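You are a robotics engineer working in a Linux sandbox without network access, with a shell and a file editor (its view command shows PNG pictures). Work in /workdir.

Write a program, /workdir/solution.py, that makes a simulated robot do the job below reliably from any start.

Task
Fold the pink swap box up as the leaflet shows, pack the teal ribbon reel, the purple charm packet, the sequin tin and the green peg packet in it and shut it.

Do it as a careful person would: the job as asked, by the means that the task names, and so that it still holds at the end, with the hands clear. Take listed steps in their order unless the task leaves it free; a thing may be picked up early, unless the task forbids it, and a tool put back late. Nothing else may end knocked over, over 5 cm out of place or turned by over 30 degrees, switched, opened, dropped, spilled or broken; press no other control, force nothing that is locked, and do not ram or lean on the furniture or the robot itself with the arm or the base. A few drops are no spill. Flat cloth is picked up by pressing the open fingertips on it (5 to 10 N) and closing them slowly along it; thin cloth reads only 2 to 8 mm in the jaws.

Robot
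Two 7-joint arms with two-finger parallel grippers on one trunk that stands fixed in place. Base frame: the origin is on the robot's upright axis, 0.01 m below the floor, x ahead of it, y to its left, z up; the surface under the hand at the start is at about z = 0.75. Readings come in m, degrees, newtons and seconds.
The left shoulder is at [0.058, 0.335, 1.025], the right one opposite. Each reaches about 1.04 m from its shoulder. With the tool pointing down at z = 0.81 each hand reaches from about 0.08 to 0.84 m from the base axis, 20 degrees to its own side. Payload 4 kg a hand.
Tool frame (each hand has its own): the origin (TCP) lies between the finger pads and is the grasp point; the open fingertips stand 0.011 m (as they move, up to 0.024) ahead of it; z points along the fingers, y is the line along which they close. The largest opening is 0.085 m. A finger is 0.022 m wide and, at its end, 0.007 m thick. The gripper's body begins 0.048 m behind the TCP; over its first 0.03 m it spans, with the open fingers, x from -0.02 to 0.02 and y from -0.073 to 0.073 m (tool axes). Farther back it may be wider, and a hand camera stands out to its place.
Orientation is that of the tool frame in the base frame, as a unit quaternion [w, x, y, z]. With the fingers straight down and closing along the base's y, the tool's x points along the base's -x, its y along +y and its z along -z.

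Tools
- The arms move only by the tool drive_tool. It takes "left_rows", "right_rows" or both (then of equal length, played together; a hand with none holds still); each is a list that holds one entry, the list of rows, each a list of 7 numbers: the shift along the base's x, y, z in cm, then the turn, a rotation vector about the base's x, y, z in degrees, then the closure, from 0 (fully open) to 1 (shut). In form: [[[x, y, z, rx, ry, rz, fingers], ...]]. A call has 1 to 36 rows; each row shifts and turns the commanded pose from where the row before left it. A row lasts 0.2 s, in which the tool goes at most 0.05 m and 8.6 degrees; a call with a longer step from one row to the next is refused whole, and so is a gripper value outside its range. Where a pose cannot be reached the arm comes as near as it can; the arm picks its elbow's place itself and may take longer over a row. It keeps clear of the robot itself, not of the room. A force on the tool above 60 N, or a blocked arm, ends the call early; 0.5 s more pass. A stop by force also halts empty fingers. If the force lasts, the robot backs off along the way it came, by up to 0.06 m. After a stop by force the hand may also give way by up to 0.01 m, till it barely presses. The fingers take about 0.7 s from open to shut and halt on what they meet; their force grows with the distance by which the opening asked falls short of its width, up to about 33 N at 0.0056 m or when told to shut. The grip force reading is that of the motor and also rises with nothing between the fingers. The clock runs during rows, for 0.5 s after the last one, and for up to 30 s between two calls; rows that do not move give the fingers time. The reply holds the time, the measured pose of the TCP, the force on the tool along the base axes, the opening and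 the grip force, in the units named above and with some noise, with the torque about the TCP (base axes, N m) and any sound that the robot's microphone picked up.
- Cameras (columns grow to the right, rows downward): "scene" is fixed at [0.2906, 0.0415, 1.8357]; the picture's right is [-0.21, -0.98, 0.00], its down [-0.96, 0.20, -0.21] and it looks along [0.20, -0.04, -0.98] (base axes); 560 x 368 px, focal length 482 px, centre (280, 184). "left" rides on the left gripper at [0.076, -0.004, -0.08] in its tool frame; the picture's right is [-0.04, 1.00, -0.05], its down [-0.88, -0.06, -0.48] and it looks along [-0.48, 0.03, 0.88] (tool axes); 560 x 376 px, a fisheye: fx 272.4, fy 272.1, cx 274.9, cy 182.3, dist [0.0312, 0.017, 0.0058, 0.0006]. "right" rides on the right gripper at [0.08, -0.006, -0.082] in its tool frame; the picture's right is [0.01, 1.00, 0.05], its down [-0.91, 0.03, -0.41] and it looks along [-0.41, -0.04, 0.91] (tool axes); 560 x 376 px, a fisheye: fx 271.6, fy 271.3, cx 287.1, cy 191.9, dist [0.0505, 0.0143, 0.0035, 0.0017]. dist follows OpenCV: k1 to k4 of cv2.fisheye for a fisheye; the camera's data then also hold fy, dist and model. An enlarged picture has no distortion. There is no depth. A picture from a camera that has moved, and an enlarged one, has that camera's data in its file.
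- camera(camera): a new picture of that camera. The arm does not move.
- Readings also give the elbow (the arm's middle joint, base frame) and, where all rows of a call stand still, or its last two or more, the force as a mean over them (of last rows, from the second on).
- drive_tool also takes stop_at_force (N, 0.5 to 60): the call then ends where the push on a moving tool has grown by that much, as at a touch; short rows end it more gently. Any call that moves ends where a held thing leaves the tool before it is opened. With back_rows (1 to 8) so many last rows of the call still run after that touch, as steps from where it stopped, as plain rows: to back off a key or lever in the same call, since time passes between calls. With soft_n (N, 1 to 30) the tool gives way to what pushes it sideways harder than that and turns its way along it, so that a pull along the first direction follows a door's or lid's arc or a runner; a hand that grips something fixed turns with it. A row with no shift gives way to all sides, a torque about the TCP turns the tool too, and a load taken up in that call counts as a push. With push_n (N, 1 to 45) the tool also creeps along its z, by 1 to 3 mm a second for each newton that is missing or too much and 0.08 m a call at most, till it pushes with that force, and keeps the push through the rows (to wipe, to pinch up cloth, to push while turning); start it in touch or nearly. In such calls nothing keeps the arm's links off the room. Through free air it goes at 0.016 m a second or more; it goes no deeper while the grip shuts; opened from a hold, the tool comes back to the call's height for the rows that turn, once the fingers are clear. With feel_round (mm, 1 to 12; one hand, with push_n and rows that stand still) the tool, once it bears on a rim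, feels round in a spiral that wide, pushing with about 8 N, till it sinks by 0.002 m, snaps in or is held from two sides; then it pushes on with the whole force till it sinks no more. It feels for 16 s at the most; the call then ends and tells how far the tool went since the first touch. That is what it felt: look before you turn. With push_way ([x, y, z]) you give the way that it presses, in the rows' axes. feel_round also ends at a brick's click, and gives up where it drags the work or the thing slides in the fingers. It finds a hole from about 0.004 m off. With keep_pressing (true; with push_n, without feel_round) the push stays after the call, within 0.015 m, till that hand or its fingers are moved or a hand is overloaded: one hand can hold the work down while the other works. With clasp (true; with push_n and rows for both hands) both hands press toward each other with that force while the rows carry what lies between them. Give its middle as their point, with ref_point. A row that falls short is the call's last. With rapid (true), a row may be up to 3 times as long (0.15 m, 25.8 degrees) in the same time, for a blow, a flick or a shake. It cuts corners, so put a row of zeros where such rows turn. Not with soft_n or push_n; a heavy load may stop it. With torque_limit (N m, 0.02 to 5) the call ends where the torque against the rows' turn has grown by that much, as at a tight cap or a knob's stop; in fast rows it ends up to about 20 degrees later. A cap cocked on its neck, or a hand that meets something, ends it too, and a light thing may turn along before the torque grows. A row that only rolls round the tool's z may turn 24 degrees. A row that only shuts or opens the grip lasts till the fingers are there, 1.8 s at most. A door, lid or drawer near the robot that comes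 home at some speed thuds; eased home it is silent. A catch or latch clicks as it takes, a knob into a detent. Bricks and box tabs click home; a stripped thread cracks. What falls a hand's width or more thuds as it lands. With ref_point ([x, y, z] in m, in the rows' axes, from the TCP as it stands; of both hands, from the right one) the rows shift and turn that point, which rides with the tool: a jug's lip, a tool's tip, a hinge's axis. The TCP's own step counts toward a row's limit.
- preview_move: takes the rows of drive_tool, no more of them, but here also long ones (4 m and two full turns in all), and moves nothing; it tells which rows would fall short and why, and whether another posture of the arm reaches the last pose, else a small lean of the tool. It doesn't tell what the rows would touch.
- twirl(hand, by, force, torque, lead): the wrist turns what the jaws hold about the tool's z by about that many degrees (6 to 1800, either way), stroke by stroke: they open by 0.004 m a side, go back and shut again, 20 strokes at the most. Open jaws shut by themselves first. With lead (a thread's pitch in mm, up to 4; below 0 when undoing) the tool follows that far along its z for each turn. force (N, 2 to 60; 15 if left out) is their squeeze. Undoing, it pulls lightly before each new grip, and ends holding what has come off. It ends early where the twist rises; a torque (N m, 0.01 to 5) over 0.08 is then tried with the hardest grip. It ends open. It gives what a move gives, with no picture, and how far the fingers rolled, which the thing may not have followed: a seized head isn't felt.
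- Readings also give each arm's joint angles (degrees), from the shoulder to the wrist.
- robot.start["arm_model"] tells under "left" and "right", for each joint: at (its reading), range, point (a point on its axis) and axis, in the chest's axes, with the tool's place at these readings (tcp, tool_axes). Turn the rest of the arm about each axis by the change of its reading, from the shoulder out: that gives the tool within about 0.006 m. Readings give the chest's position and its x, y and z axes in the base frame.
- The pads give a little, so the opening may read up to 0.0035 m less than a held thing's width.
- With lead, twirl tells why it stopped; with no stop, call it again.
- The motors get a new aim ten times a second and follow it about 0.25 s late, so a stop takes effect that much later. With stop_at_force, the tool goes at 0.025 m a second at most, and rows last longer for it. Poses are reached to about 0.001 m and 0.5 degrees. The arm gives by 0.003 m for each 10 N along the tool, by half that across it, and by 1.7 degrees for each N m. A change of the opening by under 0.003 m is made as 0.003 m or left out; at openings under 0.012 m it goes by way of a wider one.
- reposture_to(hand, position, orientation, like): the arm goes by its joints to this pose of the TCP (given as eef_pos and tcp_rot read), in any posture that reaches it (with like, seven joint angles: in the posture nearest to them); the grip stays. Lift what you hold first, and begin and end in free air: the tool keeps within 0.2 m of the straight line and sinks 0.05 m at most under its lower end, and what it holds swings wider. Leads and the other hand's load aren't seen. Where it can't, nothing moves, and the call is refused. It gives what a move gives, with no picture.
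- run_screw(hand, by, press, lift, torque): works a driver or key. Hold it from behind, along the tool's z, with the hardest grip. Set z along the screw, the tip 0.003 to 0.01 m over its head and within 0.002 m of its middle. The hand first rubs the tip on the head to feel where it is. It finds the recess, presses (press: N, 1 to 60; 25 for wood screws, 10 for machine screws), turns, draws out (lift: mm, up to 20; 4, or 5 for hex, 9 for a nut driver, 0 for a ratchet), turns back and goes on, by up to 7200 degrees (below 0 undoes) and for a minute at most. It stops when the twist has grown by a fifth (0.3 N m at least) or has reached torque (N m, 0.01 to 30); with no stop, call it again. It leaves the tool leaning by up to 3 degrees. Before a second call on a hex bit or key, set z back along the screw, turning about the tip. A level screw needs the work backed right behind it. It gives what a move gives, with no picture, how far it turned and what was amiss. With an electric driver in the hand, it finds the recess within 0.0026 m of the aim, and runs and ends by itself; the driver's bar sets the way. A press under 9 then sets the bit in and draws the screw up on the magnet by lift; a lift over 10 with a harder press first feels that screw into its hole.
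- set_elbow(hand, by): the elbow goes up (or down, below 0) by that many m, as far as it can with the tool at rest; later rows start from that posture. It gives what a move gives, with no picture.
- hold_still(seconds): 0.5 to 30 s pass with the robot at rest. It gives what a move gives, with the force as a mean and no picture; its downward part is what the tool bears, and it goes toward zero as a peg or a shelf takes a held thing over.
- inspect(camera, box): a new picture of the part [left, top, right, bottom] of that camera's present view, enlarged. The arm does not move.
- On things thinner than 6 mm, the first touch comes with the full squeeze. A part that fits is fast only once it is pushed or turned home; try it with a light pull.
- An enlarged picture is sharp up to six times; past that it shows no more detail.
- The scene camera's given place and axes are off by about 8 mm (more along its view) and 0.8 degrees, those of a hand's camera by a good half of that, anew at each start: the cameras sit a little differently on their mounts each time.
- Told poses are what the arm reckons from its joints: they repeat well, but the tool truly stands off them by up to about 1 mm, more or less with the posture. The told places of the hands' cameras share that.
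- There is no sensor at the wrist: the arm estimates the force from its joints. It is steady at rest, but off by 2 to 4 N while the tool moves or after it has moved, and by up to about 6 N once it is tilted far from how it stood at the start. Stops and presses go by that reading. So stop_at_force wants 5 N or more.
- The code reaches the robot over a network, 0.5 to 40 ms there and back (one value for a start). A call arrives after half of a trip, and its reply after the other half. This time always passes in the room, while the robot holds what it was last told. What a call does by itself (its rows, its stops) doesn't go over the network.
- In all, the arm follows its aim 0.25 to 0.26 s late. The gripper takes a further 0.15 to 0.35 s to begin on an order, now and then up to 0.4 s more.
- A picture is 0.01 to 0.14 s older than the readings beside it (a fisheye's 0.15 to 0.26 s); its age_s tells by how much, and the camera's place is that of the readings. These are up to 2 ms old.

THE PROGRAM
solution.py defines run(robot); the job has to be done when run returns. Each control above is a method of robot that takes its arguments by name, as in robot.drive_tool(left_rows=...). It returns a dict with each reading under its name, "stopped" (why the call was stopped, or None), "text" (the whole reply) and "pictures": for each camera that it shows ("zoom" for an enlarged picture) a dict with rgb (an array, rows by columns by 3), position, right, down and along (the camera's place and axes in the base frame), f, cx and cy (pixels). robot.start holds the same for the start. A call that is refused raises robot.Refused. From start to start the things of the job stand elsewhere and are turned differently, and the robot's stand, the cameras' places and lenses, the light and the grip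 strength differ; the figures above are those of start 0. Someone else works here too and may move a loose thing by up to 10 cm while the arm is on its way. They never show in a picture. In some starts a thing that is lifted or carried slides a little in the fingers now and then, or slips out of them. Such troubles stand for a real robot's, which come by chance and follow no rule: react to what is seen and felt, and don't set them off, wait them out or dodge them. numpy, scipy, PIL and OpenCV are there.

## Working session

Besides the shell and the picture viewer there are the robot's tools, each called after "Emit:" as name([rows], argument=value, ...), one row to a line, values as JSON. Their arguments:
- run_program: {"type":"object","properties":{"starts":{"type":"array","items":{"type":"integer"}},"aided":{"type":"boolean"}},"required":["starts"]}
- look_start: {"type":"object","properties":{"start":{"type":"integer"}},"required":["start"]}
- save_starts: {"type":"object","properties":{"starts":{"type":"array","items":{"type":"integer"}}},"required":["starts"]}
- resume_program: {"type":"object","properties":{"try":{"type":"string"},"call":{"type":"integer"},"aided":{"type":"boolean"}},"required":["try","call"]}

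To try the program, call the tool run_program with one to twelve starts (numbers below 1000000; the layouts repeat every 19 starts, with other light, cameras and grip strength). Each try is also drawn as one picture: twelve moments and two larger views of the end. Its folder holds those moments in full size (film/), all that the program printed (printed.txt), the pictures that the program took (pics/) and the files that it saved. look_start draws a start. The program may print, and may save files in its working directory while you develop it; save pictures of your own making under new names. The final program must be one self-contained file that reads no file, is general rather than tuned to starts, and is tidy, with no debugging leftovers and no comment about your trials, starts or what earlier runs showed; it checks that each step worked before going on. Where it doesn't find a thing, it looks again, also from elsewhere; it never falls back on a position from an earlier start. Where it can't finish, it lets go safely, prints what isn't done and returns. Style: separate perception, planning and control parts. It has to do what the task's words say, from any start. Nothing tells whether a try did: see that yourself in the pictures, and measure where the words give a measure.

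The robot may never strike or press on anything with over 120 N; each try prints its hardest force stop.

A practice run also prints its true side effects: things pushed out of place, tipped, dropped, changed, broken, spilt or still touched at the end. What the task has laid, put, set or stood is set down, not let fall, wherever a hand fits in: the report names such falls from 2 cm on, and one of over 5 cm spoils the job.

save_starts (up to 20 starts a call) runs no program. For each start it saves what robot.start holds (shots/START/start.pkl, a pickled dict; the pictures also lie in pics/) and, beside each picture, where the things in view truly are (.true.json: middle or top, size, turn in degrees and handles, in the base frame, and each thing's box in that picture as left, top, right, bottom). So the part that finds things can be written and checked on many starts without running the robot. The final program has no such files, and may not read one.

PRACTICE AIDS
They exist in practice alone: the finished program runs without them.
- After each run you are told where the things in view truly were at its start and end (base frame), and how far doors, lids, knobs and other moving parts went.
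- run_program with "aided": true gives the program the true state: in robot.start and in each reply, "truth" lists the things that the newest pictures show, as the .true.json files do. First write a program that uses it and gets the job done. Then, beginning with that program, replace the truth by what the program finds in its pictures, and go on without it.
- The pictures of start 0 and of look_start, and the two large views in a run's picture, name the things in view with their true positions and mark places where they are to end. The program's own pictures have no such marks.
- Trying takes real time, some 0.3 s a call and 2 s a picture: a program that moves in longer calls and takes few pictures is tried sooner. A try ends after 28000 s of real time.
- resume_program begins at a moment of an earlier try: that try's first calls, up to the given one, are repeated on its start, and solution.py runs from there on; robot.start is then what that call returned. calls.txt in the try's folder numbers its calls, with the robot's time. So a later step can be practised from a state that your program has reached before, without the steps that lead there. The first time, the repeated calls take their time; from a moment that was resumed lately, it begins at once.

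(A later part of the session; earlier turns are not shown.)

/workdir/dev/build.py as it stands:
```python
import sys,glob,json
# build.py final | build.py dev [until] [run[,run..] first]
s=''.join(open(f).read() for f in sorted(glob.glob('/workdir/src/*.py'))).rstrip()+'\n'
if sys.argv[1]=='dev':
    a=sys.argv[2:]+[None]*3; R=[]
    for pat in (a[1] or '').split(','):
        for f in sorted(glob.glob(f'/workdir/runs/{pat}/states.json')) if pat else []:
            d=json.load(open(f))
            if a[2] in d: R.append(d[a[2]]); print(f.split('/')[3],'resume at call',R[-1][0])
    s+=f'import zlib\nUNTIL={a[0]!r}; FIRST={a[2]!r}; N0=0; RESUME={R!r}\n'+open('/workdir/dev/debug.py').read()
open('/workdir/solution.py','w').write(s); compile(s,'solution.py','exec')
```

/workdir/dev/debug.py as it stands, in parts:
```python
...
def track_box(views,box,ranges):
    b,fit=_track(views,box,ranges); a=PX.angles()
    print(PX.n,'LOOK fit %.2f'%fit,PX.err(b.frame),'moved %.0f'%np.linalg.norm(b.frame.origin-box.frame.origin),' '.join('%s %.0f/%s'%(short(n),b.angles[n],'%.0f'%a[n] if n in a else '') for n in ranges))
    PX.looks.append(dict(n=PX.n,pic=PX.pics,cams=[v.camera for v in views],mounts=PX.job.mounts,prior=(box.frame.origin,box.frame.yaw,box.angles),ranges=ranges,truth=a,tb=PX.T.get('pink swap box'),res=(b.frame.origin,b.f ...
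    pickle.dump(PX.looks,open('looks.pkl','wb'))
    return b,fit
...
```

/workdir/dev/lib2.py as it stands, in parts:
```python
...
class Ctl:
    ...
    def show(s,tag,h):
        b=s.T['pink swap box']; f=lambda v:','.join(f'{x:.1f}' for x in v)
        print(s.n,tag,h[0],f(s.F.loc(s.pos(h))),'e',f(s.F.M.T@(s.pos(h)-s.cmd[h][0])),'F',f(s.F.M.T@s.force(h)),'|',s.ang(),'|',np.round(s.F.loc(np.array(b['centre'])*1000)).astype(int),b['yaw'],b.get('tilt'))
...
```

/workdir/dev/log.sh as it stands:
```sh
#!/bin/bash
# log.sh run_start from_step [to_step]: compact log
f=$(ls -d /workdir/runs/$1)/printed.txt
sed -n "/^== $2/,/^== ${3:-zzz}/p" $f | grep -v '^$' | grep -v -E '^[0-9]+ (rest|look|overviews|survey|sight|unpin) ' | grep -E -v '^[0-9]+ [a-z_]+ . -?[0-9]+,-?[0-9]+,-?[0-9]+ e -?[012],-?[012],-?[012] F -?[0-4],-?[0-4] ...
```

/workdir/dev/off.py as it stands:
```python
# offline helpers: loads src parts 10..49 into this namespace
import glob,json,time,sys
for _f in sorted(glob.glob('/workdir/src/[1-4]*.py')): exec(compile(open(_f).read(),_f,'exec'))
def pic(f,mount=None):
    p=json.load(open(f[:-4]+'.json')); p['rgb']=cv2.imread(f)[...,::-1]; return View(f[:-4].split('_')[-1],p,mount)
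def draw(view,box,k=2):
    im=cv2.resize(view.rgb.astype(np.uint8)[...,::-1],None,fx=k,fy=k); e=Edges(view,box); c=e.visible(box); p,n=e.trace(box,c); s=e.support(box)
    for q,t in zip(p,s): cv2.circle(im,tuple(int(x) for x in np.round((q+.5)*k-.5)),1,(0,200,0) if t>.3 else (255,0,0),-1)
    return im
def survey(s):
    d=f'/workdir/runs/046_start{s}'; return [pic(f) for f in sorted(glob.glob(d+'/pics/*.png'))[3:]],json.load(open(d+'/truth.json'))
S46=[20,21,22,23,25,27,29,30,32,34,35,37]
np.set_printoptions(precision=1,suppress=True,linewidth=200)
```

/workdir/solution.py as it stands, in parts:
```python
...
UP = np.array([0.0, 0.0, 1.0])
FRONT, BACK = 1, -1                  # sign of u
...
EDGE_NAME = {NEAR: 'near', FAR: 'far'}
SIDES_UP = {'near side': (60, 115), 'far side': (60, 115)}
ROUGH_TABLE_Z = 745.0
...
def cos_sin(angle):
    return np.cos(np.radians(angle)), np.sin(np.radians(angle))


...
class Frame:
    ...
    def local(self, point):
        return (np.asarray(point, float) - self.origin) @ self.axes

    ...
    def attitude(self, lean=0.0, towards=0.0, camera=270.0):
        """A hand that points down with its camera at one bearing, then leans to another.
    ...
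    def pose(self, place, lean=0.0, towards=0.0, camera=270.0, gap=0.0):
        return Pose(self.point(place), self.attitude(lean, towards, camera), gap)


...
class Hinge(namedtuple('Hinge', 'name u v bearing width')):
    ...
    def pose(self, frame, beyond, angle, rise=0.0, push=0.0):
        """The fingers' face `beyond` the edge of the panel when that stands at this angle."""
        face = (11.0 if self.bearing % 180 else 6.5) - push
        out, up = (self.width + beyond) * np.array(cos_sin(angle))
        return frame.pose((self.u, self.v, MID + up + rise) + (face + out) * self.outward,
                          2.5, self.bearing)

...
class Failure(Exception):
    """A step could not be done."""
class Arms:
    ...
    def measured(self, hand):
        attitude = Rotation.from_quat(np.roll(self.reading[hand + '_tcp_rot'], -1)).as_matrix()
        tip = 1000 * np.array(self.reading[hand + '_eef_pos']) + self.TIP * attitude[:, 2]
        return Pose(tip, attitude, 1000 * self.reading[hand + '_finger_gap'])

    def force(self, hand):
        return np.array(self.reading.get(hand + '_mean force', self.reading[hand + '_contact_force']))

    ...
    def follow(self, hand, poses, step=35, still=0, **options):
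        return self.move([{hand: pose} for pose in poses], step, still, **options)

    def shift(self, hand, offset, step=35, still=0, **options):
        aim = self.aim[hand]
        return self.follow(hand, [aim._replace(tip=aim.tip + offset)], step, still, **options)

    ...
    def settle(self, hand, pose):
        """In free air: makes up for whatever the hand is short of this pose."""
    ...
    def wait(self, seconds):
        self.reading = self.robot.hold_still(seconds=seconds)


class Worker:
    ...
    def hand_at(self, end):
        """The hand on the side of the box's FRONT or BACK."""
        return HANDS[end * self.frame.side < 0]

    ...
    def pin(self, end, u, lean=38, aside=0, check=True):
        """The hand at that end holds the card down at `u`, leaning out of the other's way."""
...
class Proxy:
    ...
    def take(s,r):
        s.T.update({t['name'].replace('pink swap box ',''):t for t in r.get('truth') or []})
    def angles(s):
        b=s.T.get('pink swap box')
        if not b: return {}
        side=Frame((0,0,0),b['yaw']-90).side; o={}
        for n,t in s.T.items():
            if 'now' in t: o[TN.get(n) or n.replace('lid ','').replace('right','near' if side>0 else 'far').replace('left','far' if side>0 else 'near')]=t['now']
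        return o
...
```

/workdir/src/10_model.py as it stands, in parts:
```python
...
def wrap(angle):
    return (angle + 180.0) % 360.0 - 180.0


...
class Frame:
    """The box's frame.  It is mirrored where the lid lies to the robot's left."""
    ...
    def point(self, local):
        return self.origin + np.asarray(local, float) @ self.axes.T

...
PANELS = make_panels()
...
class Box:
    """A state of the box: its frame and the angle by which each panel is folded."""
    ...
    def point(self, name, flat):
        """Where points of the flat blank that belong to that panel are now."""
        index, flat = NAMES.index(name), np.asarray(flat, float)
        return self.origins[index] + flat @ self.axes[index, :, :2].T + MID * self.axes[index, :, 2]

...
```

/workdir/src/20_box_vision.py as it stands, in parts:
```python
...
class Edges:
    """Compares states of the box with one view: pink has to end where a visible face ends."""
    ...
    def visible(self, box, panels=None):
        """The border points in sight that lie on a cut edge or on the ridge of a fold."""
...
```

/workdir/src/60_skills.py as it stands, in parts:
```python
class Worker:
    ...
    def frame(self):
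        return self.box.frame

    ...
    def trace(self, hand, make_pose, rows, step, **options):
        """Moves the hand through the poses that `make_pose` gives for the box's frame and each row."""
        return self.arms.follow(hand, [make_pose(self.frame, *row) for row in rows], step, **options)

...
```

```bash
cd /workdir && sed -i "s|^open('/workdir/solution.py'|import os\nif os.environ.get('EXP'): s+=open(os.environ['EXP']).read()\nopen('/workdir/solution.py'|" dev/build.py && cat > dev/x1.py <<'E'

def raise_near_side(self):
    arms=self.arms; hand=self.hand_at(BACK)
    self.pin(FRONT,15)
    arms.shift(self.hand_at(FRONT),-6*UP,4)
    fr=self.frame
    def P(v,z,lean):
        c,s=cos_sin(lean)
        return fr.pose((0,v+11*c,z-11*s),lean,90)
    def rep(tag):
        m=arms.measured(hand); ax=-m.attitude[:,2]@fr.axes; lean=np.degrees(np.arctan2(ax[1],ax[2])); c,s=cos_sin(lean)
        t=fr.local(m.tip); a=PX.angles()['near side']; b=fr.local(np.array(PX.T['pink swap box']['centre'])*1000)
        cz=1.6+48.5*np.sin(np.radians(a))-1.5*np.cos(np.radians(a))
        print('@',tag,'lean %.1f/%.1f edge %.1f %.1f NS %.1f slip %.1f F %s box %.0f'%(lean,np.degrees(ax[0]),t[1]-11*c,t[2]+11*s,a,t[2]+11*s-cz,(arms.force(hand)@fr.axes).round(),b[1]))
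    for lean,down,depth,step in ((2.5,3,14,2),(0,3,14,2),(-4,3,14,2),(-10,3,14,2),(0,3,14,10),(-4,3,14,10),(0,8,24,10),(0,3,8,10)):
        print('@ ----',lean,down,depth,step)
        arms.follow(hand,[P(137,12,lean)],8,1); arms.settle(hand,P(137,12,lean))
        arms.follow(hand,[P(136,-1,lean),P(130,-1,lean),P(130-depth,-down,lean)],3,2); rep('push')
        arms.follow(hand,[P(130-depth,8,lean)],step); rep('lift')
        arms.wait(1); rep('1s')
        arms.wait(2); rep('3s')
        arms.follow(hand,[P(137,10,lean)],8)
    raise Failure('done')
STEPS=(('x',raise_near_side),)
E
EXP=dev/x1.py python3 dev/build.py dev x 052_start1 raise_near_side
```

```text
052_start1 resume at call 36
```

Emit:
resume_program(try="052_start1", call=36, aided=true)

```text
start 1: the program ran to its end; ended at 205 s after 64 calls; force stops 0; side effects: none; picture: runs/053_start1/film.png
truly, at the start (base frame, m): pink swap box middle [0.507, -0.028, 0.746], turned -176.0 degrees; teal ribbon reel middle [0.609, 0.172, 0.754], turned -108.0 degrees; pink swap box inside top [0.507, -0.03, 0.747], turned -176.0 degrees; purple charm packet middle [0.825, 0.2, 0.753], turned 134.0 degrees; sequin tin middle [0.328, -0.415, 0.754], turned 6.0 degrees; green peg packet middle [0.43, -0.486, 0.754], turned 22.0 degrees; pink swap box right lid wing middle [0.428, -0.254, 0.746], turned to 0.0 degrees (shut 90.0, open 0.0); pink swap box lid middle [0.523, -0.244, 0.746], turned to 0.0 degrees (shut 90.0, open 0.0); pink swap box lid flap middle [0.531, -0.344, 0.746], turned to 0.0 degrees (shut 90.0, open 0.0); pink swap box right back ear middle [0.41, -0.146, 0.746], turned to 0.0 degrees (shut 90.0, open 0.0); pink swap box back wall middle [0.516, -0.139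, 0.746], turned to -0.0 degrees (shut 90.0, open 0.0); pink swap box left lid wing middle [0.619, -0.24, 0.746], turned to 0.0 degrees (shut 90.0, open 0.0); pink swap box wall top middle [0.497, 0.11, 0.746], turned to -0.0 degrees (shut 90.0, open 0.0); pink swap box inner wall middle [0.495, 0.137, 0.746], turned to 0.0 degrees (shut 90.0, open 0.0); pink swap box front wall middle [0.499, 0.082, 0.746], turned to -0.0 degrees (shut 90.0, open 0.0); pink swap box right front ear middle [0.393, 0.076, 0.746], turned to -0.0 degrees (shut 90.0, open 0.0)
truly, at the end (base frame, m): pink swap box middle [0.505, -0.017, 0.746], turned -174.0 degrees; teal ribbon reel middle [0.528, 0.427, 0.754], turned -91.0 degrees; pink swap box inside top [0.505, -0.019, 0.747], turned -174.0 degrees; purple charm packet middle [0.825, 0.2, 0.753], turned 134.0 degrees; sequin tin middle [0.328, -0.415, 0.754], turned 6.0 degrees; green peg packet middle [0.43, -0.486, 0.754], turned 22.0 degrees; pink swap box lid flap middle [0.54, -0.332, 0.746], turned to 0.0 degrees (shut 90.0, open 0.0); pink swap box right lid wing middle [0.434, -0.246, 0.746], turned to 0.0 degrees (shut 90.0, open 0.0); pink swap box lid middle [0.529, -0.232, 0.746], turned to 0.0 degrees (shut 90.0, open 0.0); pink swap box inner wall middle [0.487, 0.147, 0.746], turned to -0.0 degrees (shut 90.0, open 0.0); pink swap box right back ear middle [0.412, -0.138, 0.746], turned to 0.0 degrees (shut 90.0, open 0.0); pink swap box left lid wing middle [0.624, -0.225, 0.746], turned to 0.0 degrees (shut 90.0, open 0.0); pink swap box back wall middle [0.517, -0.127, 0.746], turned to -0.0 degrees (shut 90.0, open 0.0); pink swap box wall top middle [0.49, 0.12, 0.746], turned to -0.0 degrees (shut 90.0,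 open 0.0); pink swap box front wall middle [0.493, 0.093, 0.746], turned to 0.1 degrees (shut 90.0, open 0.0); pink swap box right front ear middle [0.388, 0.083, 0.746], turned to 0.0 degrees (shut 90.0, open 0.0)
truly, parts that move: pink swap box right lid wing turns from 90 (shut) to 0 (open) degrees: 0 at the start, 0 to 0 on the way, 0 at the end; pink swap box lid turns from 90 (shut) to 0 (open) degrees: 0 at the start, 0 to 0 on the way, 0 at the end; pink swap box lid flap turns from 90 (shut) to 0 (open) degrees: 0 at the start, 0 to 0 on the way, 0 at the end; pink swap box right back ear turns from 90 (shut) to 0 (open) degrees: 0 at the start, 0 to 0 on the way, 0 at the end; pink swap box back wall turns from 90 (shut) to 0 (open) degrees: -0 at the start, -0 to -0 on the way, -0 at the end; pink swap box left lid wing turns from 90 (shut) to 0 (open) degrees: 0 at the start, 0 to 0 on the way, 0 at the end; pink swap box wall top turns from 90 (shut) to 0 (open) degrees: -0 at the start, -0 to -0 on the way, -0 at the end; pink swap box inner wall turns from 90 (shut) to 0 (open) degrees: 0 at the start, 0 to 0 on the way, -0 at the end
```

```bash
cd /workdir && grep '^@' runs/053_start1/printed.txt
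```

```text
@ ---- 2.5 3 14 2
@ push lean 0.8/-0.1 edge 129.7 0.4 NS -0.0 slip 0.3 F [-1. 21. 13.] box -1
@ lift lean 0.8/0.1 edge 127.4 5.0 NS 5.3 slip 0.4 F [ 0. 14. -2.] box -3
@ 1s lean 0.9/0.3 edge 127.3 5.0 NS 5.3 slip 0.4 F [ 0. 14. -2.] box -3
@ 3s lean 0.9/0.3 edge 127.1 5.0 NS 5.3 slip 0.4 F [ 0. 14. -2.] box -3
@ ---- 0 3 14 2
@ push lean -1.4/0.3 edge 127.6 -0.1 NS 0.7 slip -0.8 F [-0. 18. 11.] box -4
@ lift lean -1.5/0.4 edge 127.3 4.3 NS 5.8 slip -0.7 F [ 3. 13. -3.] box -4
@ 1s lean -1.5/0.4 edge 127.2 4.5 NS 6.0 slip -0.7 F [ 2. 13. -3.] box -4
@ 3s lean -1.5/0.4 edge 127.0 4.5 NS 6.0 slip -0.7 F [ 2. 13. -3.] box -4
@ ---- -4 3 14 2
@ push lean -5.5/0.3 edge 127.4 -0.0 NS 0.1 slip -0.2 F [ 1. 17. 13.] box -4
@ lift lean -5.6/0.4 edge 127.0 4.7 NS 5.5 slip -0.0 F [ 2. 13. -2.] box -4
@ 1s lean -5.6/0.4 edge 126.9 4.7 NS 5.6 slip -0.1 F [ 2. 13. -2.] box -4
@ 3s lean -5.6/0.4 edge 126.9 4.7 NS 5.6 slip -0.1 F [ 2. 13. -2.] box -4
@ ---- -10 3 14 2
@ push lean -11.5/-0.1 edge 127.4 0.2 NS 0.6 slip -0.4 F [ 0. 16. 13.] box -4
@ lift lean -11.6/0.0 edge 127.0 4.5 NS 5.7 slip -0.4 F [ 3. 13. -1.] box -4
@ 1s lean -11.6/0.0 edge 127.0 4.5 NS 5.7 slip -0.4 F [ 3. 13. -1.] box -4
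@ 3s lean -11.6/0.0 edge 126.8 4.5 NS 5.7 slip -0.4 F [ 2. 13. -1.] box -5
@ ---- 0 3 14 10
@ push lean -1.3/0.1 edge 126.8 0.1 NS 0.8 slip -0.7 F [ 0. 16. 13.] box -5
@ lift lean -1.6/0.1 edge 126.3 3.3 NS 4.6 slip -0.7 F [ 2. 12. -2.] box -5
@ 1s lean -1.6/0.1 edge 126.2 3.4 NS 4.7 slip -0.7 F [ 3. 12. -3.] box -5
@ 3s lean -1.6/0.1 edge 126.1 3.4 NS 4.8 slip -0.8 F [ 2. 12. -3.] box -5
@ ---- -4 3 14 10
@ push lean -5.2/-0.1 edge 126.6 0.2 NS 0.7 slip -0.5 F [-0. 18. 13.] box -5
@ lift lean -5.5/-0.1 edge 126.4 3.7 NS 5.0 slip -0.7 F [ 2. 13. -2.] box -5
@ 1s lean -5.5/0.0 edge 126.3 3.7 NS 5.1 slip -0.8 F [ 2. 13. -2.] box -5
@ 3s lean -5.5/0.0 edge 126.1 3.7 NS 5.1 slip -0.8 F [ 2. 13. -2.] box -5
@ ---- 0 8 24 10
@ push lean -2.4/0.3 edge 126.3 -0.1 NS 0.6 slip -0.8 F [-1. 31. 29.] box -5
@ lift lean -2.1/0.4 edge 120.7 2.7 NS 3.4 slip -0.3 F [ 1. 19. -2.] box -10
@ 1s lean -2.1/0.4 edge 120.6 2.8 NS 3.5 slip -0.2 F [ 0. 18. -2.] box -10
@ 3s lean -2.1/0.4 edge 120.4 2.8 NS 3.5 slip -0.2 F [ 0. 18. -2.] box -10
@ ---- 0 3 8 10
@ push lean -0.5/-0.1 edge 125.0 0.1 NS 0.9 slip -0.7 F [-1.  8. 12.] box -10
@ lift lean -0.1/-0.1 edge 120.6 6.7 NS 0.9 slip 5.8 F [ 1. -1. -1.] box -10
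@ 1s lean -0.2/-0.1 edge 120.9 6.4 NS 0.9 slip 5.5 F [ 1. -1. -1.] box -10
@ 3s lean -0.2/-0.1 edge 120.9 6.4 NS 0.9 slip 5.5 F [ 1. -1. -1.] box -10
```

```bash
cd /workdir; python3 - <<'E'
s=open('/workdir/dev/x1.py').read()
i=s.index("    for lean,down"); j=s.index("    raise Failure")
s=s[:i]+'''    for lean in (2.5,-1,-6,-15):
        print('@ ----',lean)
        b=fr.local(np.array(PX.T['pink swap box']['centre'])*1000)[1]
        arms.follow(hand,[P(137+b,12,lean)],8,1); arms.settle(hand,P(137+b,12,lean))
        arms.follow(hand,[P(136+b,-1.5,lean),P(130+b,-1.5,lean),P(116+b,-3,lean)],3,2)
        for d,z in ((14,9),(14,13),(11,13),(9,13),(7,13),(5,13)):
            arms.follow(hand,[P(130+b-d,z,lean)],4); rep('%d %d'%(d,z))
            if PX.angles()['near side']<3: break
        arms.follow(hand,[P(137,10,lean),P(120,15,0),P(120,0,0),P(120,15,0)],8)
'''+s[j:]
open('/workdir/dev/x1.py','w').write(s)
E
EXP=dev/x1.py python3 dev/build.py dev x 052_start1 raise_near_side
```

```text
052_start1 resume at call 36
```

Emit:
resume_program(try="052_start1", call=36, aided=true)

```text
start 1: the program ran to its end; ended at 160 s after 50 calls; force stops 0; side effects: none; picture: runs/054_start1/film.png
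truly, at the start (base frame, m): pink swap box middle [0.507, -0.028, 0.746], turned -176.0 degrees; teal ribbon reel middle [0.609, 0.172, 0.754], turned -108.0 degrees; pink swap box inside top [0.507, -0.03, 0.747], turned -176.0 degrees; purple charm packet middle [0.825, 0.2, 0.753], turned 134.0 degrees; sequin tin middle [0.328, -0.415, 0.754], turned 6.0 degrees; green peg packet middle [0.43, -0.486, 0.754], turned 22.0 degrees; pink swap box right lid wing middle [0.428, -0.254, 0.746], turned to 0.0 degrees (shut 90.0, open 0.0); pink swap box lid middle [0.523, -0.244, 0.746], turned to 0.0 degrees (shut 90.0, open 0.0); pink swap box lid flap middle [0.531, -0.344, 0.746], turned to 0.0 degrees (shut 90.0, open 0.0); pink swap box right back ear middle [0.41, -0.146, 0.746], turned to 0.0 degrees (shut 90.0, open 0.0); pink swap box back wall middle [0.516, -0.139, 0.746], turned to -0.0 degrees (shut 90.0, open 0.0); pink swap box left lid wing middle [0.619, -0.24, 0.746], turned to 0.0 degrees (shut 90.0, open 0.0); pink swap box wall top middle [0.497, 0.11, 0.746], turned to -0.0 degrees (shut 90.0, open 0.0); pink swap box inner wall middle [0.495, 0.137, 0.746], turned to 0.0 degrees (shut 90.0, open 0.0); pink swap box front wall middle [0.499, 0.082, 0.746], turned to -0.0 degrees (shut 90.0, open 0.0); pink swap box right front ear middle [0.393, 0.076, 0.746], turned to -0.0 degrees (shut 90.0, open 0.0)
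truly, at the end (base frame, m): pink swap box middle [0.504, -0.017, 0.746], turned -174.0 degrees; teal ribbon reel middle [0.528, 0.427, 0.754], turned -91.0 degrees; pink swap box inside top [0.504, -0.019, 0.747], turned -174.0 degrees; purple charm packet middle [0.825, 0.2, 0.753], turned 134.0 degrees; sequin tin middle [0.328, -0.415, 0.754], turned 6.0 degrees; green peg packet middle [0.43, -0.486, 0.754], turned 22.0 degrees; pink swap box lid flap middle [0.537, -0.333, 0.746], turned to 0.0 degrees (shut 90.0, open 0.0); pink swap box right lid wing middle [0.432, -0.246, 0.746], turned to 0.0 degrees (shut 90.0, open 0.0); pink swap box lid middle [0.526, -0.233, 0.746], turned to -0.0 degrees (shut 90.0, open 0.0); pink swap box inner wall middle [0.486, 0.147, 0.746], turned to -0.0 degrees (shut 90.0, open 0.0); pink swap box left lid wing middle [0.622, -0.226, 0.746], turned to 0.0 degrees (shut 90.0, open 0.0); pink swap box right back ear middle [0.41, -0.138, 0.746], turned to 0.1 degrees (shut 90.0, open 0.0); pink swap box back wall middle [0.515, -0.128, 0.746], turned to -0.0 degrees (shut 90.0, open 0.0); pink swap box wall top middle [0.489, 0.12, 0.746], turned to -0.0 degrees (shut 90.0, open 0.0); pink swap box front wall middle [0.492, 0.093, 0.746], turned to 0.1 degrees (shut 90.0, open 0.0); pink swap box right front ear middle [0.387, 0.083, 0.746], turned to 0.1 degrees (shut 90.0, open 0.0)
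truly, parts that move: pink swap box right lid wing turns from 90 (shut) to 0 (open) degrees: 0 at the start, 0 to 0 on the way, 0 at the end; pink swap box lid turns from 90 (shut) to 0 (open) degrees: 0 at the start, 0 to 0 on the way, -0 at the end; pink swap box lid flap turns from 90 (shut) to 0 (open) degrees: 0 at the start, 0 to 0 on the way, 0 at the end; pink swap box right back ear turns from 90 (shut) to 0 (open) degrees: 0 at the start, 0 to 0.1 on the way, 0.1 at the end; pink swap box back wall turns from 90 (shut) to 0 (open) degrees: -0 at the start, -0 to -0 on the way, -0 at the end; pink swap box left lid wing turns from 90 (shut) to 0 (open) degrees: 0 at the start, 0 to 0 on the way, 0 at the end; pink swap box wall top turns from 90 (shut) to 0 (open) degrees: -0 at the start, -0 to -0 on the way, -0 at the end; pink swap box inner wall turns from 90 (shut) to 0 (open) degrees: 0 at the start, 0 to 0 on the way, -0 at the end
```

```bash
cd /workdir && grep '^@' runs/054_start1/printed.txt
```

```text
@ ---- 2.5
@ 14 9 lean 0.9/0.5 edge 128.4 5.0 NS 5.5 slip 0.2 F [ 1. 15. -2.] box -3
@ 14 13 lean 1.0/0.5 edge 127.6 9.2 NS 10.5 slip 0.2 F [ 1. 13. -3.] box -3
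@ 11 13 lean 1.4/0.5 edge 127.6 9.2 NS 10.6 slip 0.1 F [-0. 10. -4.] box -3
@ 9 13 lean 1.6/0.5 edge 127.6 9.9 NS 10.6 slip 0.9 F [-0.  7. -3.] box -3
@ 7 13 lean 2.4/0.2 edge 123.1 12.5 NS -0.0 slip 12.4 F [-0. -0. -1.] box -3
@ ---- -1
@ 14 9 lean -3.0/0.6 edge 126.2 5.3 NS 6.1 slip -0.0 F [ 3. 17. -2.] box -5
@ 14 13 lean -2.9/0.6 edge 125.5 9.0 NS 10.8 slip -0.2 F [ 3. 15. -3.] box -5
@ 11 13 lean -2.4/0.5 edge 125.5 9.1 NS 10.8 slip -0.2 F [ 3. 12. -4.] box -5
@ 9 13 lean -2.3/0.5 edge 125.6 9.1 NS 10.8 slip -0.1 F [ 2.  9. -5.] box -5
@ 7 13 lean -1.4/0.2 edge 120.2 13.0 NS -0.0 slip 12.9 F [ 1.  1. -3.] box -5
@ ---- -6
@ 14 9 lean -8.0/0.4 edge 125.8 5.2 NS 6.1 slip -0.1 F [ 1. 19. -2.] box -5
@ 14 13 lean -8.0/0.4 edge 125.0 9.4 NS 11.0 slip 0.0 F [ 1. 18. -2.] box -6
@ 11 13 lean -7.7/0.3 edge 125.0 9.3 NS 11.1 slip -0.1 F [ 0. 14. -3.] box -6
@ 9 13 lean -7.5/0.3 edge 125.0 9.6 NS 11.1 slip 0.1 F [ 1. 11. -3.] box -6
@ 7 13 lean -6.2/-0.0 edge 116.7 13.1 NS -0.0 slip 13.0 F [-1. -2. -0.] box -6
@ ---- -15
@ 14 9 lean -17.2/0.5 edge 125.7 4.7 NS 5.2 slip 0.2 F [ 1. 20. -2.] box -6
@ 14 13 lean -17.0/0.5 edge 124.6 9.4 NS 11.1 slip -0.0 F [ 2. 19. -1.] box -6
@ 11 13 lean -16.7/0.4 edge 124.6 10.0 NS 11.7 slip -0.0 F [ 2. 16. -2.] box -6
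@ 9 13 lean -16.5/0.2 edge 124.7 9.9 NS 11.5 slip 0.1 F [ 2. 13. -2.] box -6
@ 7 13 lean -16.2/0.4 edge 124.8 9.7 NS 11.4 slip -0.0 F [ 2. 10. -3.] box -6
@ 5 13 lean -15.9/0.1 edge 124.6 10.0 NS 11.6 slip 0.1 F [ 2.  7. -3.] box -6
```

```bash
cd /workdir
cat > dev/reg.py <<'E'
# tracker regression on the looks of aided runs: reg.py [glob..]
exec(open('/workdir/dev/off.py').read())
import pickle,multiprocessing as mp
cv2.setNumThreads(1)
def short(n): return n if ' ' not in n else ''.join(w[0] for w in n.split()).upper()
def cases(pats):
    for pat in pats:
        for f in sorted(glob.glob(f'/workdir/runs/{pat}/looks.pkl')):
            d=f[:-10]; P=[p for p in sorted(glob.glob(d+'/pics/*.png')) if not p.split('/')[-1].startswith('000_')]
            for l in pickle.load(open(f,'rb')):
                if l['tb'] and l['pic']<=len(P): yield dict(l,run=d.split('/')[-1],file=P[l['pic']-1])
def load(l):
    return pic(l['file'],l['mounts'][l['cams'][0]]),Box(Frame(*l['prior'][:2]),l['prior'][2])
def true_box(l,z):
    return Box(Frame([*np.array(l['tb']['centre'][:2])*1000,z],l['tb']['yaw']-90),l['truth'])
def one(l):
    v,b=load(l); t=time.process_time(); r,fit=track_box([v],b,l['ranges'])[:2]; T=true_box(l,b.frame.origin[2])
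    d=r.frame.local(T.frame.origin)[:2]
    # error of the outermost edge of each measured branch, mm
    e={n:max(np.linalg.norm(Box(T.frame,r.angles).point(k,PANELS[k].outline)-T.point(k,PANELS[k].outline),axis=1).max() for k in [n]) for n in l['ranges']}
    return l['run'],l['n'],fit,d,wrap(r.frame.yaw-T.frame.yaw),e,' '.join('%s %.0f/%.0f'%(short(n),r.angles[n],l['truth'].get(n,-99)) for n in l['ranges']),time.process_time()-t
if __name__=='__main__':
    R=mp.Pool().map(one,list(cases(sys.argv[1:] or ['052_*'])))
    bad=[r for r in R if np.linalg.norm(r[3])>4.5 or abs(r[4])>2 or max(r[5].values(),default=0)>8]
    for r in bad: print(r[0],r[1],'fit %.2f'%r[2],r[3].round(),'%.1f'%r[4],r[6])
    print(len(R),'looks',len(bad),'bad; pos rms %.2f'%np.sqrt(np.mean([min(r[3]@r[3],50) for r in R])),'edge mean %.2f'%np.mean([min(x,15) for r in R for x in r[5].values()]),'fit min/med %.2f %.2f'%(min(r[2] for r in R),np.median([r[2] for r in R])),'t %.1f'%np.mean([r[7] for r in R]))
E
nproc; time OMP_NUM_THREADS=1 python3 dev/reg.py '052_*' '049_start[34]'
```

```text
2
052_start15 75 fit 0.75 [ 1. -0.] -0.1 NS 91/91 NFE -27/-29 NBE -6/-29
052_start15 210 fit 0.43 [1. 3.] -0.6 NS 89/90 FS 93/90 front 99/89
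052_start15 239 fit 0.44 [-5.  1.] -0.4 flap 8/34
052_start15 247 fit 0.44 [-7.  2.] -0.4 flap 7/37
052_start15 255 fit 0.44 [-7.  3.] -0.4 flap 10/39
052_start17 87 fit 0.74 [ 1. -0.] -0.3 NS 16/26
052_start17 94 fit 0.77 [-0. -1.] -0.2 NS 92/91 NFE -27/-28 NBE -54/-28
052_start2 76 fit 0.75 [ 1. -0.] -0.3 NS 15/26
052_start2 83 fit 0.78 [ 1. -1.] -0.2 NS 93/91 NFE -27/-28 NBE 6/-28
052_start2 129 fit 0.32 [ 0. -1.] -0.1 FS 122/90 FFE -2/-24 FBE 0/-24
052_start2 139 fit 0.43 [ 0. -1.] -0.1 NS 86/85 FS 114/84 NFE 81/80 FFE -1/77
052_start2 145 fit 0.43 [ 0. -1.] 0.0 NS 86/85 FS 114/84 NFE 81/80 FFE -1/81
052_start2 152 fit 0.42 [ 0. -1.] 0.1 NS 86/85 FS 114/84 NFE 81/80 FFE -0/83
052_start3 97 fit 0.75 [ 1. -1.] 0.1 NS 92/91 NFE -27/-30 NBE -58/-30
052_start3 288 fit 0.45 [-1.  1.] 0.1 flap 27/30
052_start3 294 fit 0.45 [-1.  1.] 0.1 flap 55/55
052_start3 302 fit 0.49 [-0.  2.] 0.0 NW 27/23
052_start3 310 fit 0.49 [0. 1.] -0.1 NW 97/98
052_start3 318 fit 0.48 [-1.  1.] -0.2 FW 5/6
052_start3 326 fit 0.48 [0. 1.] -0.9 FW 25/28
052_start3 333 fit 0.47 [1. 2.] -0.8 FW 97/96
052_start3 474 fit 0.61 [-2.  1.] -0.7 back 37/39 lid 3/-0 flap 100/42
052_start3 484 fit 0.38 [1. 1.] -0.5 lid 87/75 flap 100/42
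052_start3 501 fit 0.66 [0. 0.] -0.1 lid 88/56
049_start3 98 fit 0.74 [ 1. -1.] -0.2 NS 91/90 NFE -23/-26 NBE 7/-26
049_start4 73 fit 0.76 [-1.  1.] 0.4 NS 94/93 NFE -35/-36 NBE -54/-36
049_start4 180 fit 0.55 [-1.  1.] -0.2 front 44/34 inner 17/3
156 looks 27 bad; pos rms 1.79 edge mean 3.72 fit min/med 0.32 0.58 t 0.1
real	0m12.835s
user	0m24.106s
sys	0m0.518s
```

```bash
cd /workdir && cat > dev/show.py <<'E'
# show.py run:n ... -> v/show.png (truth outline yellow, estimate cyan)
import sys; A=sys.argv[1:]; __name__='x'
exec(open('/workdir/dev/reg.py').read())
ims=[]
for a in A:
    run,n=a.split(':'); l=[c for c in cases([run]) if c['n']==int(n)][0]; v,b=load(l); r=track_box([v],b,l['ranges'])[0]
    im=np.ascontiguousarray(v.rgb.astype(np.uint8)[...,::-1]); e=Edges(v,r); p,_=e.trace(r,e.visible(r))
    for q in p: cv2.circle(im,tuple(int(x) for x in q.round()),1,(255,255,0),-1)
    cv2.putText(im,a,(4,14),0,.5,(0,0,255),1); ims.append(im)
while len(ims)%2: ims.append(ims[0]*0)
cv2.imwrite('/workdir/v/show.png',np.vstack([np.hstack(ims[i:i+2]) for i in range(0,len(ims),2)]))
E
python3 dev/show.py 052_start2:129 052_start2:139 052_start15:239 052_start3:474 052_start3:484 052_start3:501
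```

```text
(no output)
```

View /workdir/v/show.png

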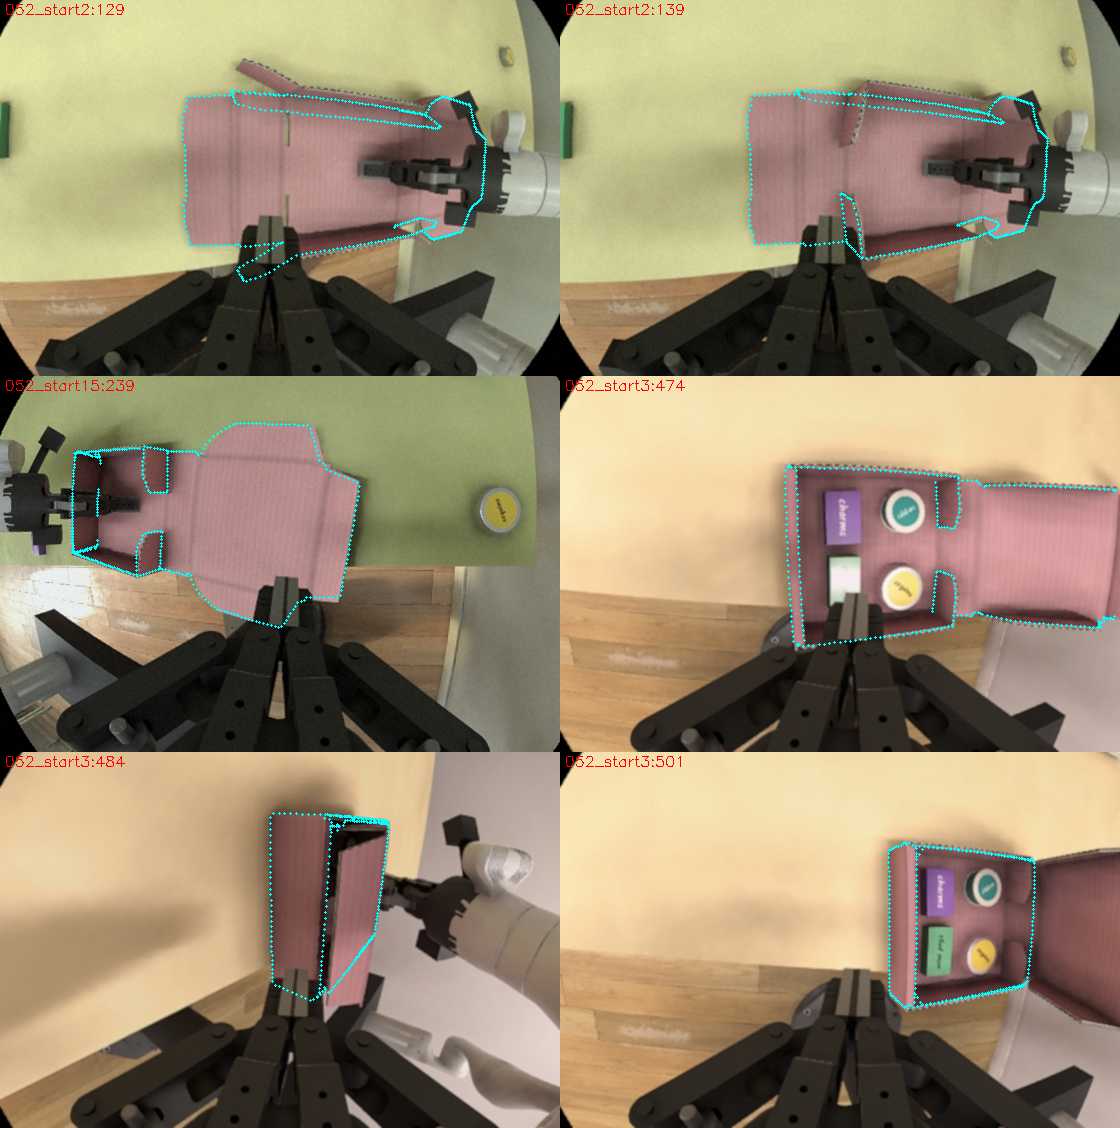

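```bash
cd /workdir && dev/log.sh 052_start3 stand_lid_up | cut -c1-200; for s in 10 3 15 17; do echo "-- $s"; dev/log.sh 052_start$s raise_front_wall raise_back_wall | grep -v -E 'lift_edge|pin ' | tail -n +3| cut -c1-150; done; grep -E 'fold_up|LOOK.*[NF]S' runs/052_start10/printed.txt | cut -c1-140
```

```text
== stand_lid_up 449 t 938.1
453 pin l -32,-1,4 e -2,-1,16 F 2,5,24  [-3 1 1 y0] 
454 pin l -32,-1,4 e -3,-4,16 F -1,1,23  [-3 1 1 y0] 
456 LOOK fit 0.53 [0 1 1 y-1] moved 3 
458 LOOK fit 0.71 [2 1 1 y0] moved 2 back 3/4 lid 1/-1 flap 56/55
462 swing_lid r -300,1,14 e 5,1,1 F 5,-1,0 g2.8/32  [1 0 1 y0] 
463 swing_lid r -304,1,14 e 9,1,1 F 11,-2,0 g2.8/33  [-2 1 1 y0] flap=53
464 swing_lid r -71,0,224 e -1,0,-3 F -2,-3,-19 g2.8/33  [-1 0 3 y0 t2] flap=18 lid=4 NBE=90 back=89 FBE=90
465 swing_lid   [1 0 3 y0 t2] 
466 swing_lid r -221,2,175 e 6,2,2 F 10,0,-12 g2.8/33  [-4 1 1 y0] flap=40 lid=1 NBE=87 back=51 FBE=87
467 stand_lid r -221,2,175 e 6,2,2 F 2,0,-2 g30.1/0  [-4 1 1 y0] flap=42 back=47
468 stand_lid r -225,0,218 e 0,0,0 F 0,-1,-2 g30.1/0  [-4 1 1 y0] back=40
474 LOOK fit 0.61 [-2 1 1 y1] moved 6 back 37/39 lid 3/-0 flap 100/42
== shut_lid 474 t 995.0
478 shut_lid r -145,-1,11 e 0,-1,-1 F -2,-1,-1  [-2 1 1 y1] back=52
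479 shut_lid r -89,-1,33 e -2,-1,0 F -4,-1,-2  [1 1 1 y1] NBE=90 back=90 FBE=90
480 shut_lid r -104,0,38 e 0,0,2 F -3,-1,1  [1 1 1 y1] lid=55
482 shut_lid r -107,0,42 e 0,0,0 F 1,-2,1  [3 0 1 y1] lid=75
484 LOOK fit 0.38 [1 1 1 y0] moved 3 lid 87/75 flap 100/42
   > stopped in row 6 (left hand): the force on the tool passed its limit at 60 N (the readings are from after the stop); the commanded pose is now the measured one
485 shut_lid l 137,0,27 e 25,0,11 F -3,2,0 g9.9/0 STOP [1 1 1 y0] 
486 shut_lid l 80,-2,58 e 4,-2,-4 F 2,-1,-8  [1 -1 1 y0] flap=86 lid=68
487 shut_lid l 86,-2,57 e 4,-2,-4 F 0,0,-10 r -111,-3,56 e 0,-4,12 F -6,-1,19  [5 -1 1 y0] flap=82
488 shut_lid l 141,0,63 e 1,0,-1 F -4,1,-2  [4 1 1 y0] flap=36 lid=83
490 shut_lid l 66,-1,59 e 0,-1,11 F 0,2,23  [4 1 1 y0] flap=-3 lid=92 back=87 top=94 inner=85
492 shut_lid l 67,-1,88 e 1,-1,-2 F -3,2,-4  [5 1 1 y0] flap=17 lid=83
   > left hand out of reach, approached as far as the arm can: row 3 (row 3: the arm would meet the other arm; short by 0.035 m and 0.0 degrees)
   > left hand out of reach, approached as far as the arm can: row 1 (row 1: the arm would meet the other arm; short by 0.013 m and 3.0 degrees)
   > left hand out of reach, approached as far as the arm can: row 1 (row 1: the arm would meet the other arm; short by 0.014 m and 3.0 degrees)
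   > left hand out of reach, approached as far as the arm can: row 1 (row 1: the arm would meet the other arm; short by 0.014 m and 3.0 degrees)
501 LOOK fit 0.66 [0 0 1 y0] moved 5 lid 88/56
END flap=23 NW=97 lid=56 FW=95 NBE=87 back=81 NFE=90 FBE=89 NS=90 top=94 front=89 inner=85 FS=90 FFE=90
-- 10
149 LOOK fit 0.58 [1 0 0 y0] moved 2 inner 15/18
152 trace r 157,0,16 e 0,0,1 F 2,0,-1 g36.0/1  [1 0 0 y0] 
153 trace r 64,0,86 e -1,0,2 F 2,0,2 g36.0/0  [1 0 0 y0] front=83 top=14 inner=36 NFE=88 NS=83 FS=79 FFE=88
154 trace r 161,-1,77 e 0,-1,1 F -2,1,-1 g36.0/0  [1 0 0 y0] front=40 top=6 inner=21 NFE=80 FFE=76
156 LOOK fit 0.47 [0 1 0 y0] moved 2 front 46/40 inner 16/21
== fold_wall_top 156 t 341.3
159 trace r 116,-2,60 e 0,-2,-1 F 3,1,-2  [0 1 0 y0] front=68 NFE=85 FS=77 FFE=84
160 trace r 77,-2,56 e -4,-2,21 F 3,9,43  [0 1 0 y0] front=93 top=35 inner=48 NFE=113 NS=81 FS=79 FFE=107
161 trace r 81,-2,62 e 0,-2,2 F 3,0,3  [0 1 0 y0] front=91 top=30 inner=37 NFE=96 FFE=95
162 trace r 76,-2,55 e -5,-2,20 F 1,11,44  [0 1 0 y0] top=40 inner=49 FS=81 FFE=97
163 trace r 80,-2,61 e -1,-2,1 F 1,0,2  [0 1 0 y0] front=89 top=34 inner=38 NFE=92 FFE=92
164 trace r 75,-2,55 e -6,-2,20 F -2,9,40  [0 1 0 y0] front=91 top=51 NFE=97 NS=83 FS=83 FFE=97
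165 trace r 80,-2,61 e -1,-2,1 F 2,-1,2  [0 1 0 y0] front=87 top=40 inner=36 NFE=90 FFE=90
FAIL fold_wall_top the wall top does not lie flat
166 let_go l -27,1,5 e 2,-4,17 F 2,2,3 g10.0/0  [0 1 0 y0] 
169 let_go r 81,-2,100 e 0,-2,0 F 1,2,0 g10.0/0  [-15 -1 0 y0] front=51 top=24 inner=25 NFE=82 FFE=82
END NW=0 flap=0 lid=0 NBE=87 FW=0 back=-0 front=51 top=24 inner=25 NFE=82 NS=83 FBE=84 FS=83 FFE=82
-- 3
197 LOOK fit 0.57 [-1 -1 1 y0] moved 5 inner 7/-1
205 LOOK fit 0.57 [-1 -1 1 y0] moved 1 inner 12/-1
213 LOOK fit 0.56 [-1 -1 1 y0] moved 2 inner 16/0
216 trace l 159,1,15 e 2,1,0 F 2,1,0 g36.3/1  [0 -1 1 y0] 
217 trace l 63,1,85 e -1,1,1 F -1,-1,1 g36.0/0  [0 -1 1 y0] NFE=88 top=49 front=76 inner=9 FS=80 FFE=86
218 trace l 161,2,75 e 0,2,0 F -4,-1,-3 g36.0/0  [0 -1 1 y0] NFE=81 top=25 front=37 inner=1 FFE=75
220 LOOK fit 0.55 [-2 0 1 y0] moved 3 front 44/37 inner 17/1
== fold_wall_top 220 t 479.0
224 trace l 116,0,60 e 0,0,0 F -1,-1,-3  [-1 0 1 y0] NFE=86 top=27 front=66 FFE=84
225 trace l 76,-1,51 e -5,-1,16 F -1,7,28  [-1 0 1 y0] NFE=96 NS=90 top=92 front=90 inner=3 FS=90 FFE=96
== lock_inner_wall 225 t 492.4
226 lock_inne r -27,-1,4 e 0,-6,23 F -8,3,34  [-1 0 1 y0] 
227 trace l 35,0,14 e -3,0,1 F -3,0,0  [-1 0 1 y0] NFE=90 top=98 inner=37 FFE=90
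228 trace l 74,2,6 e -7,2,-3 F -12,-1,-6  [11 1 1 y0] top=72 inner=100
229 trace l 74,1,4 e -8,1,7 F -8,3,11  [11 1 1 y0] 
230 trace l 77,1,10 e -4,1,-3 F -6,-1,-2  [11 1 1 y0] top=70 inner=106
231 trace l 76,0,4 e -5,0,7 F -4,3,12  [11 1 1 y0] 
232 trace l 77,0,8 e -10,0,-1 F -16,-2,-1  [9 1 1 y0] top=72 inner=108
   > heard: click, click
233 trace l 77,0,4 e -11,0,8 F -12,2,11  [9 1 1 y0] top=81 inner=99
235 trace l 87,-1,51 e -1,-1,10 F 1,5,18  [8 1 1 y0] top=87 inner=92
239 LOOK fit 0.49 [0 1 1 y0] moved 8 NS 89/90 FS 92/90 front 89/89
== raise_back_wall 245 t 538.4
-- 15
175 LOOK fit 0.51 [0 0 0 y0] moved 4 inner 10/-1
183 LOOK fit 0.52 [1 1 0 y1] moved 3 inner 19/0
187 trace l 64,0,85 e -1,0,1 F 1,2,4 g36.0/0  [1 1 0 y1] inner=9 top=50 FFE=86 front=76 NFE=87 FS=79
188 trace l 161,0,75 e 0,0,0 F -1,1,2 g36.0/0  [1 1 0 y1] inner=2 top=26 FFE=76 front=36 NFE=80
190 LOOK fit 0.51 [0 1 0 y1] moved 1 front 43/36 inner 20/2
== fold_wall_top 190 t 408.8
193 trace l 117,1,60 e 1,1,-1 F 3,-1,0  [0 0 0 y1] top=28 FFE=83 front=65 NS=83 NFE=85
194 trace l 79,0,56 e -2,0,21 F 5,10,41  [0 0 0 y1] inner=46 top=44 FFE=98 front=92 NFE=101 FS=81
195 trace l 81,0,60 e 0,0,0 F 3,1,4  [1 0 0 y1] inner=31 top=41 FFE=94 front=90 NFE=94 FS=83
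196 trace l 77,0,51 e -4,0,16 F 1,6,32  [1 0 0 y1] inner=20 top=92 FFE=89 front=86 NS=89 NFE=89 FS=89
== lock_inner_wall 196 t 426.1
197 lock_inne r -26,-2,3 e 0,-6,22 F -8,2,38  [1 0 0 y1] 
198 trace l 37,1,12 e -1,1,-1 F 0,2,1  [1 0 0 y1] inner=41 top=95 front=88
199 trace l 74,1,8 e -7,1,0 F -12,1,1  [8 1 0 y1] inner=107 top=70 front=90
200 trace l 73,1,4 e -8,1,7 F -6,3,15  [9 1 0 y1] 
201 trace l 76,2,10 e -5,2,-3 F -7,-1,-1  [9 1 0 y1] inner=109
202 trace l 76,1,4 e -6,1,7 F -4,2,15  [9 1 0 y1] inner=102 top=78
203 trace l 76,1,7 e -11,1,-2 F -14,-3,0  [9 1 0 y1] top=80
   > heard: click, click
204 trace l 76,1,4 e -11,1,8 F -11,3,13  [9 1 0 y1] inner=100
206 trace l 88,1,52 e 0,1,11 F 4,7,24  [9 1 0 y1] inner=91 top=88
210 LOOK fit 0.43 [1 3 0 y1] moved 8 NS 89/90 FS 93/90 front 99/89
== raise_back_wall 216 t 470.4
-- 17
187 LOOK fit 0.53 [0 -1 0 y0] moved 2 inner 18/2
190 trace l 159,0,15 e 2,0,0 F 6,2,4 g36.0/1  [0 -1 0 y0] 
191 trace l 64,0,85 e 0,0,1 F 3,1,4 g36.0/0  [0 -1 0 y0] NFE=87 front=76 top=45 FS=80 inner=11 FFE=87
192 trace l 161,0,75 e 0,0,0 F 1,3,0 g36.0/0  [0 -1 0 y0] NFE=80 front=37 top=23 inner=4 FFE=76
194 LOOK fit 0.51 [-1 -2 0 y0] moved 1 front 44/37 inner 17/4
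== fold_wall_top 194 t 405.8
197 trace l 117,0,60 e 0,0,-1 F 2,1,-1  [-1 -2 0 y0] NFE=85 NS=83 front=66 top=25 FFE=84
198 trace l 77,-1,54 e -4,-1,19 F 3,8,42  [-1 -2 0 y0] NFE=98 NS=85 front=91 top=64 FS=85 inner=26 FFE=98
199 trace l 81,0,60 e 0,0,0 F -1,0,1  [-1 -2 0 y0] NFE=90 front=89 top=51 inner=20 FFE=90
200 trace l 78,-1,51 e -3,-1,16 F 1,5,37  [-1 -2 0 y0] NS=90 front=84 top=94 FS=90 inner=11
== lock_inner_wall 200 t 423.2
201 lock_inne r -28,-3,3 e 2,-4,22 F -6,4,42  [-1 -2 0 y0] 
202 trace l 36,1,13 e -2,1,0 F 0,2,3  [-1 -2 0 y0] front=90 top=98 inner=39
   > stopped in row 14 (right hand): the force on the tool passed its limit at 60 N (the readings are from after the stop); the commanded pose is now 
203 trace l 72,1,7 e -9,1,-2 F 0,0,0 STOP [7 -1 0 y0] top=78 inner=100
   > heard: click, click
204 trace l 75,0,4 e -6,0,7 F -7,5,12  [8 -2 0 y0] top=81 inner=98
206 trace l 85,-1,51 e -2,-1,10 F 2,4,21  [8 -2 0 y0] top=89 inner=90
209 LOOK fit 0.56 [1 1 0 y0] moved 8 NS 89/90 FS 92/90 front 90/89
== raise_back_wall 216 t 457.6
50 LOOK fit 0.76 [0 -1 0 y0] moved 1 NS 18/25
51 fold_up l -25,145,69 e 0,-1,-1 F 1,-1,0  [0 -1 0 y0] 
52 fold_up l -25,145,3 e 0,-1,0 F 1,1,1  [0 -1 0 y0] 
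53 fold_up l -25,61,24 e 0,3,10 F -3,14,18  [0 -1 0 y0] NBE=-19 NFE=-19 NS=144
54 fold_up   [0 -1 0 y0] NBE=-58 NFE=-58 NS=154
55 fold_up l -25,116,30 e 0,-1,0 F 0,0,0  [0 -1 0 y0] NBE=-31 NFE=-31 NS=92
57 LOOK fit 0.79 [1 0 0 y0] moved 1 NS 92/92 NFE -30/-31 NBE -33/-31
88 LOOK fit 0.60 [0 0 0 y0] moved 2 FS 16/16
89 fold_up r 25,-145,70 e 0,0,0 F 1,0,0  [0 0 0 y0] 
90 fold_up r 26,-145,2 e 1,1,0 F 0,-1,1  [0 0 0 y0] 
91 fold_up r 26,-65,25 e 1,-7,11 F 3,-6,16  [0 0 0 y0] FBE=-11 FS=141 FFE=-11
92 fold_up   [0 1 0 y0] FBE=-31 FS=147 FFE=-31
93 fold_up r 26,-116,30 e 1,0,0 F 1,1,1  [0 1 0 y0] FBE=-14 FS=87 FFE=-14
95 LOOK fit 0.57 [0 0 0 y0] moved 0 FS 87/87 FFE -15/-14 FBE -12/-14
105 LOOK fit 0.63 [1 0 0 y0] moved 3 NS 84/85 FS 83/83 NFE 80/80 FFE 76/76
128 LOOK fit 0.71 [0 -1 0 y0] moved 1 NS 86/85 FS 83/82 NBE 87/87 FBE 85/85
```

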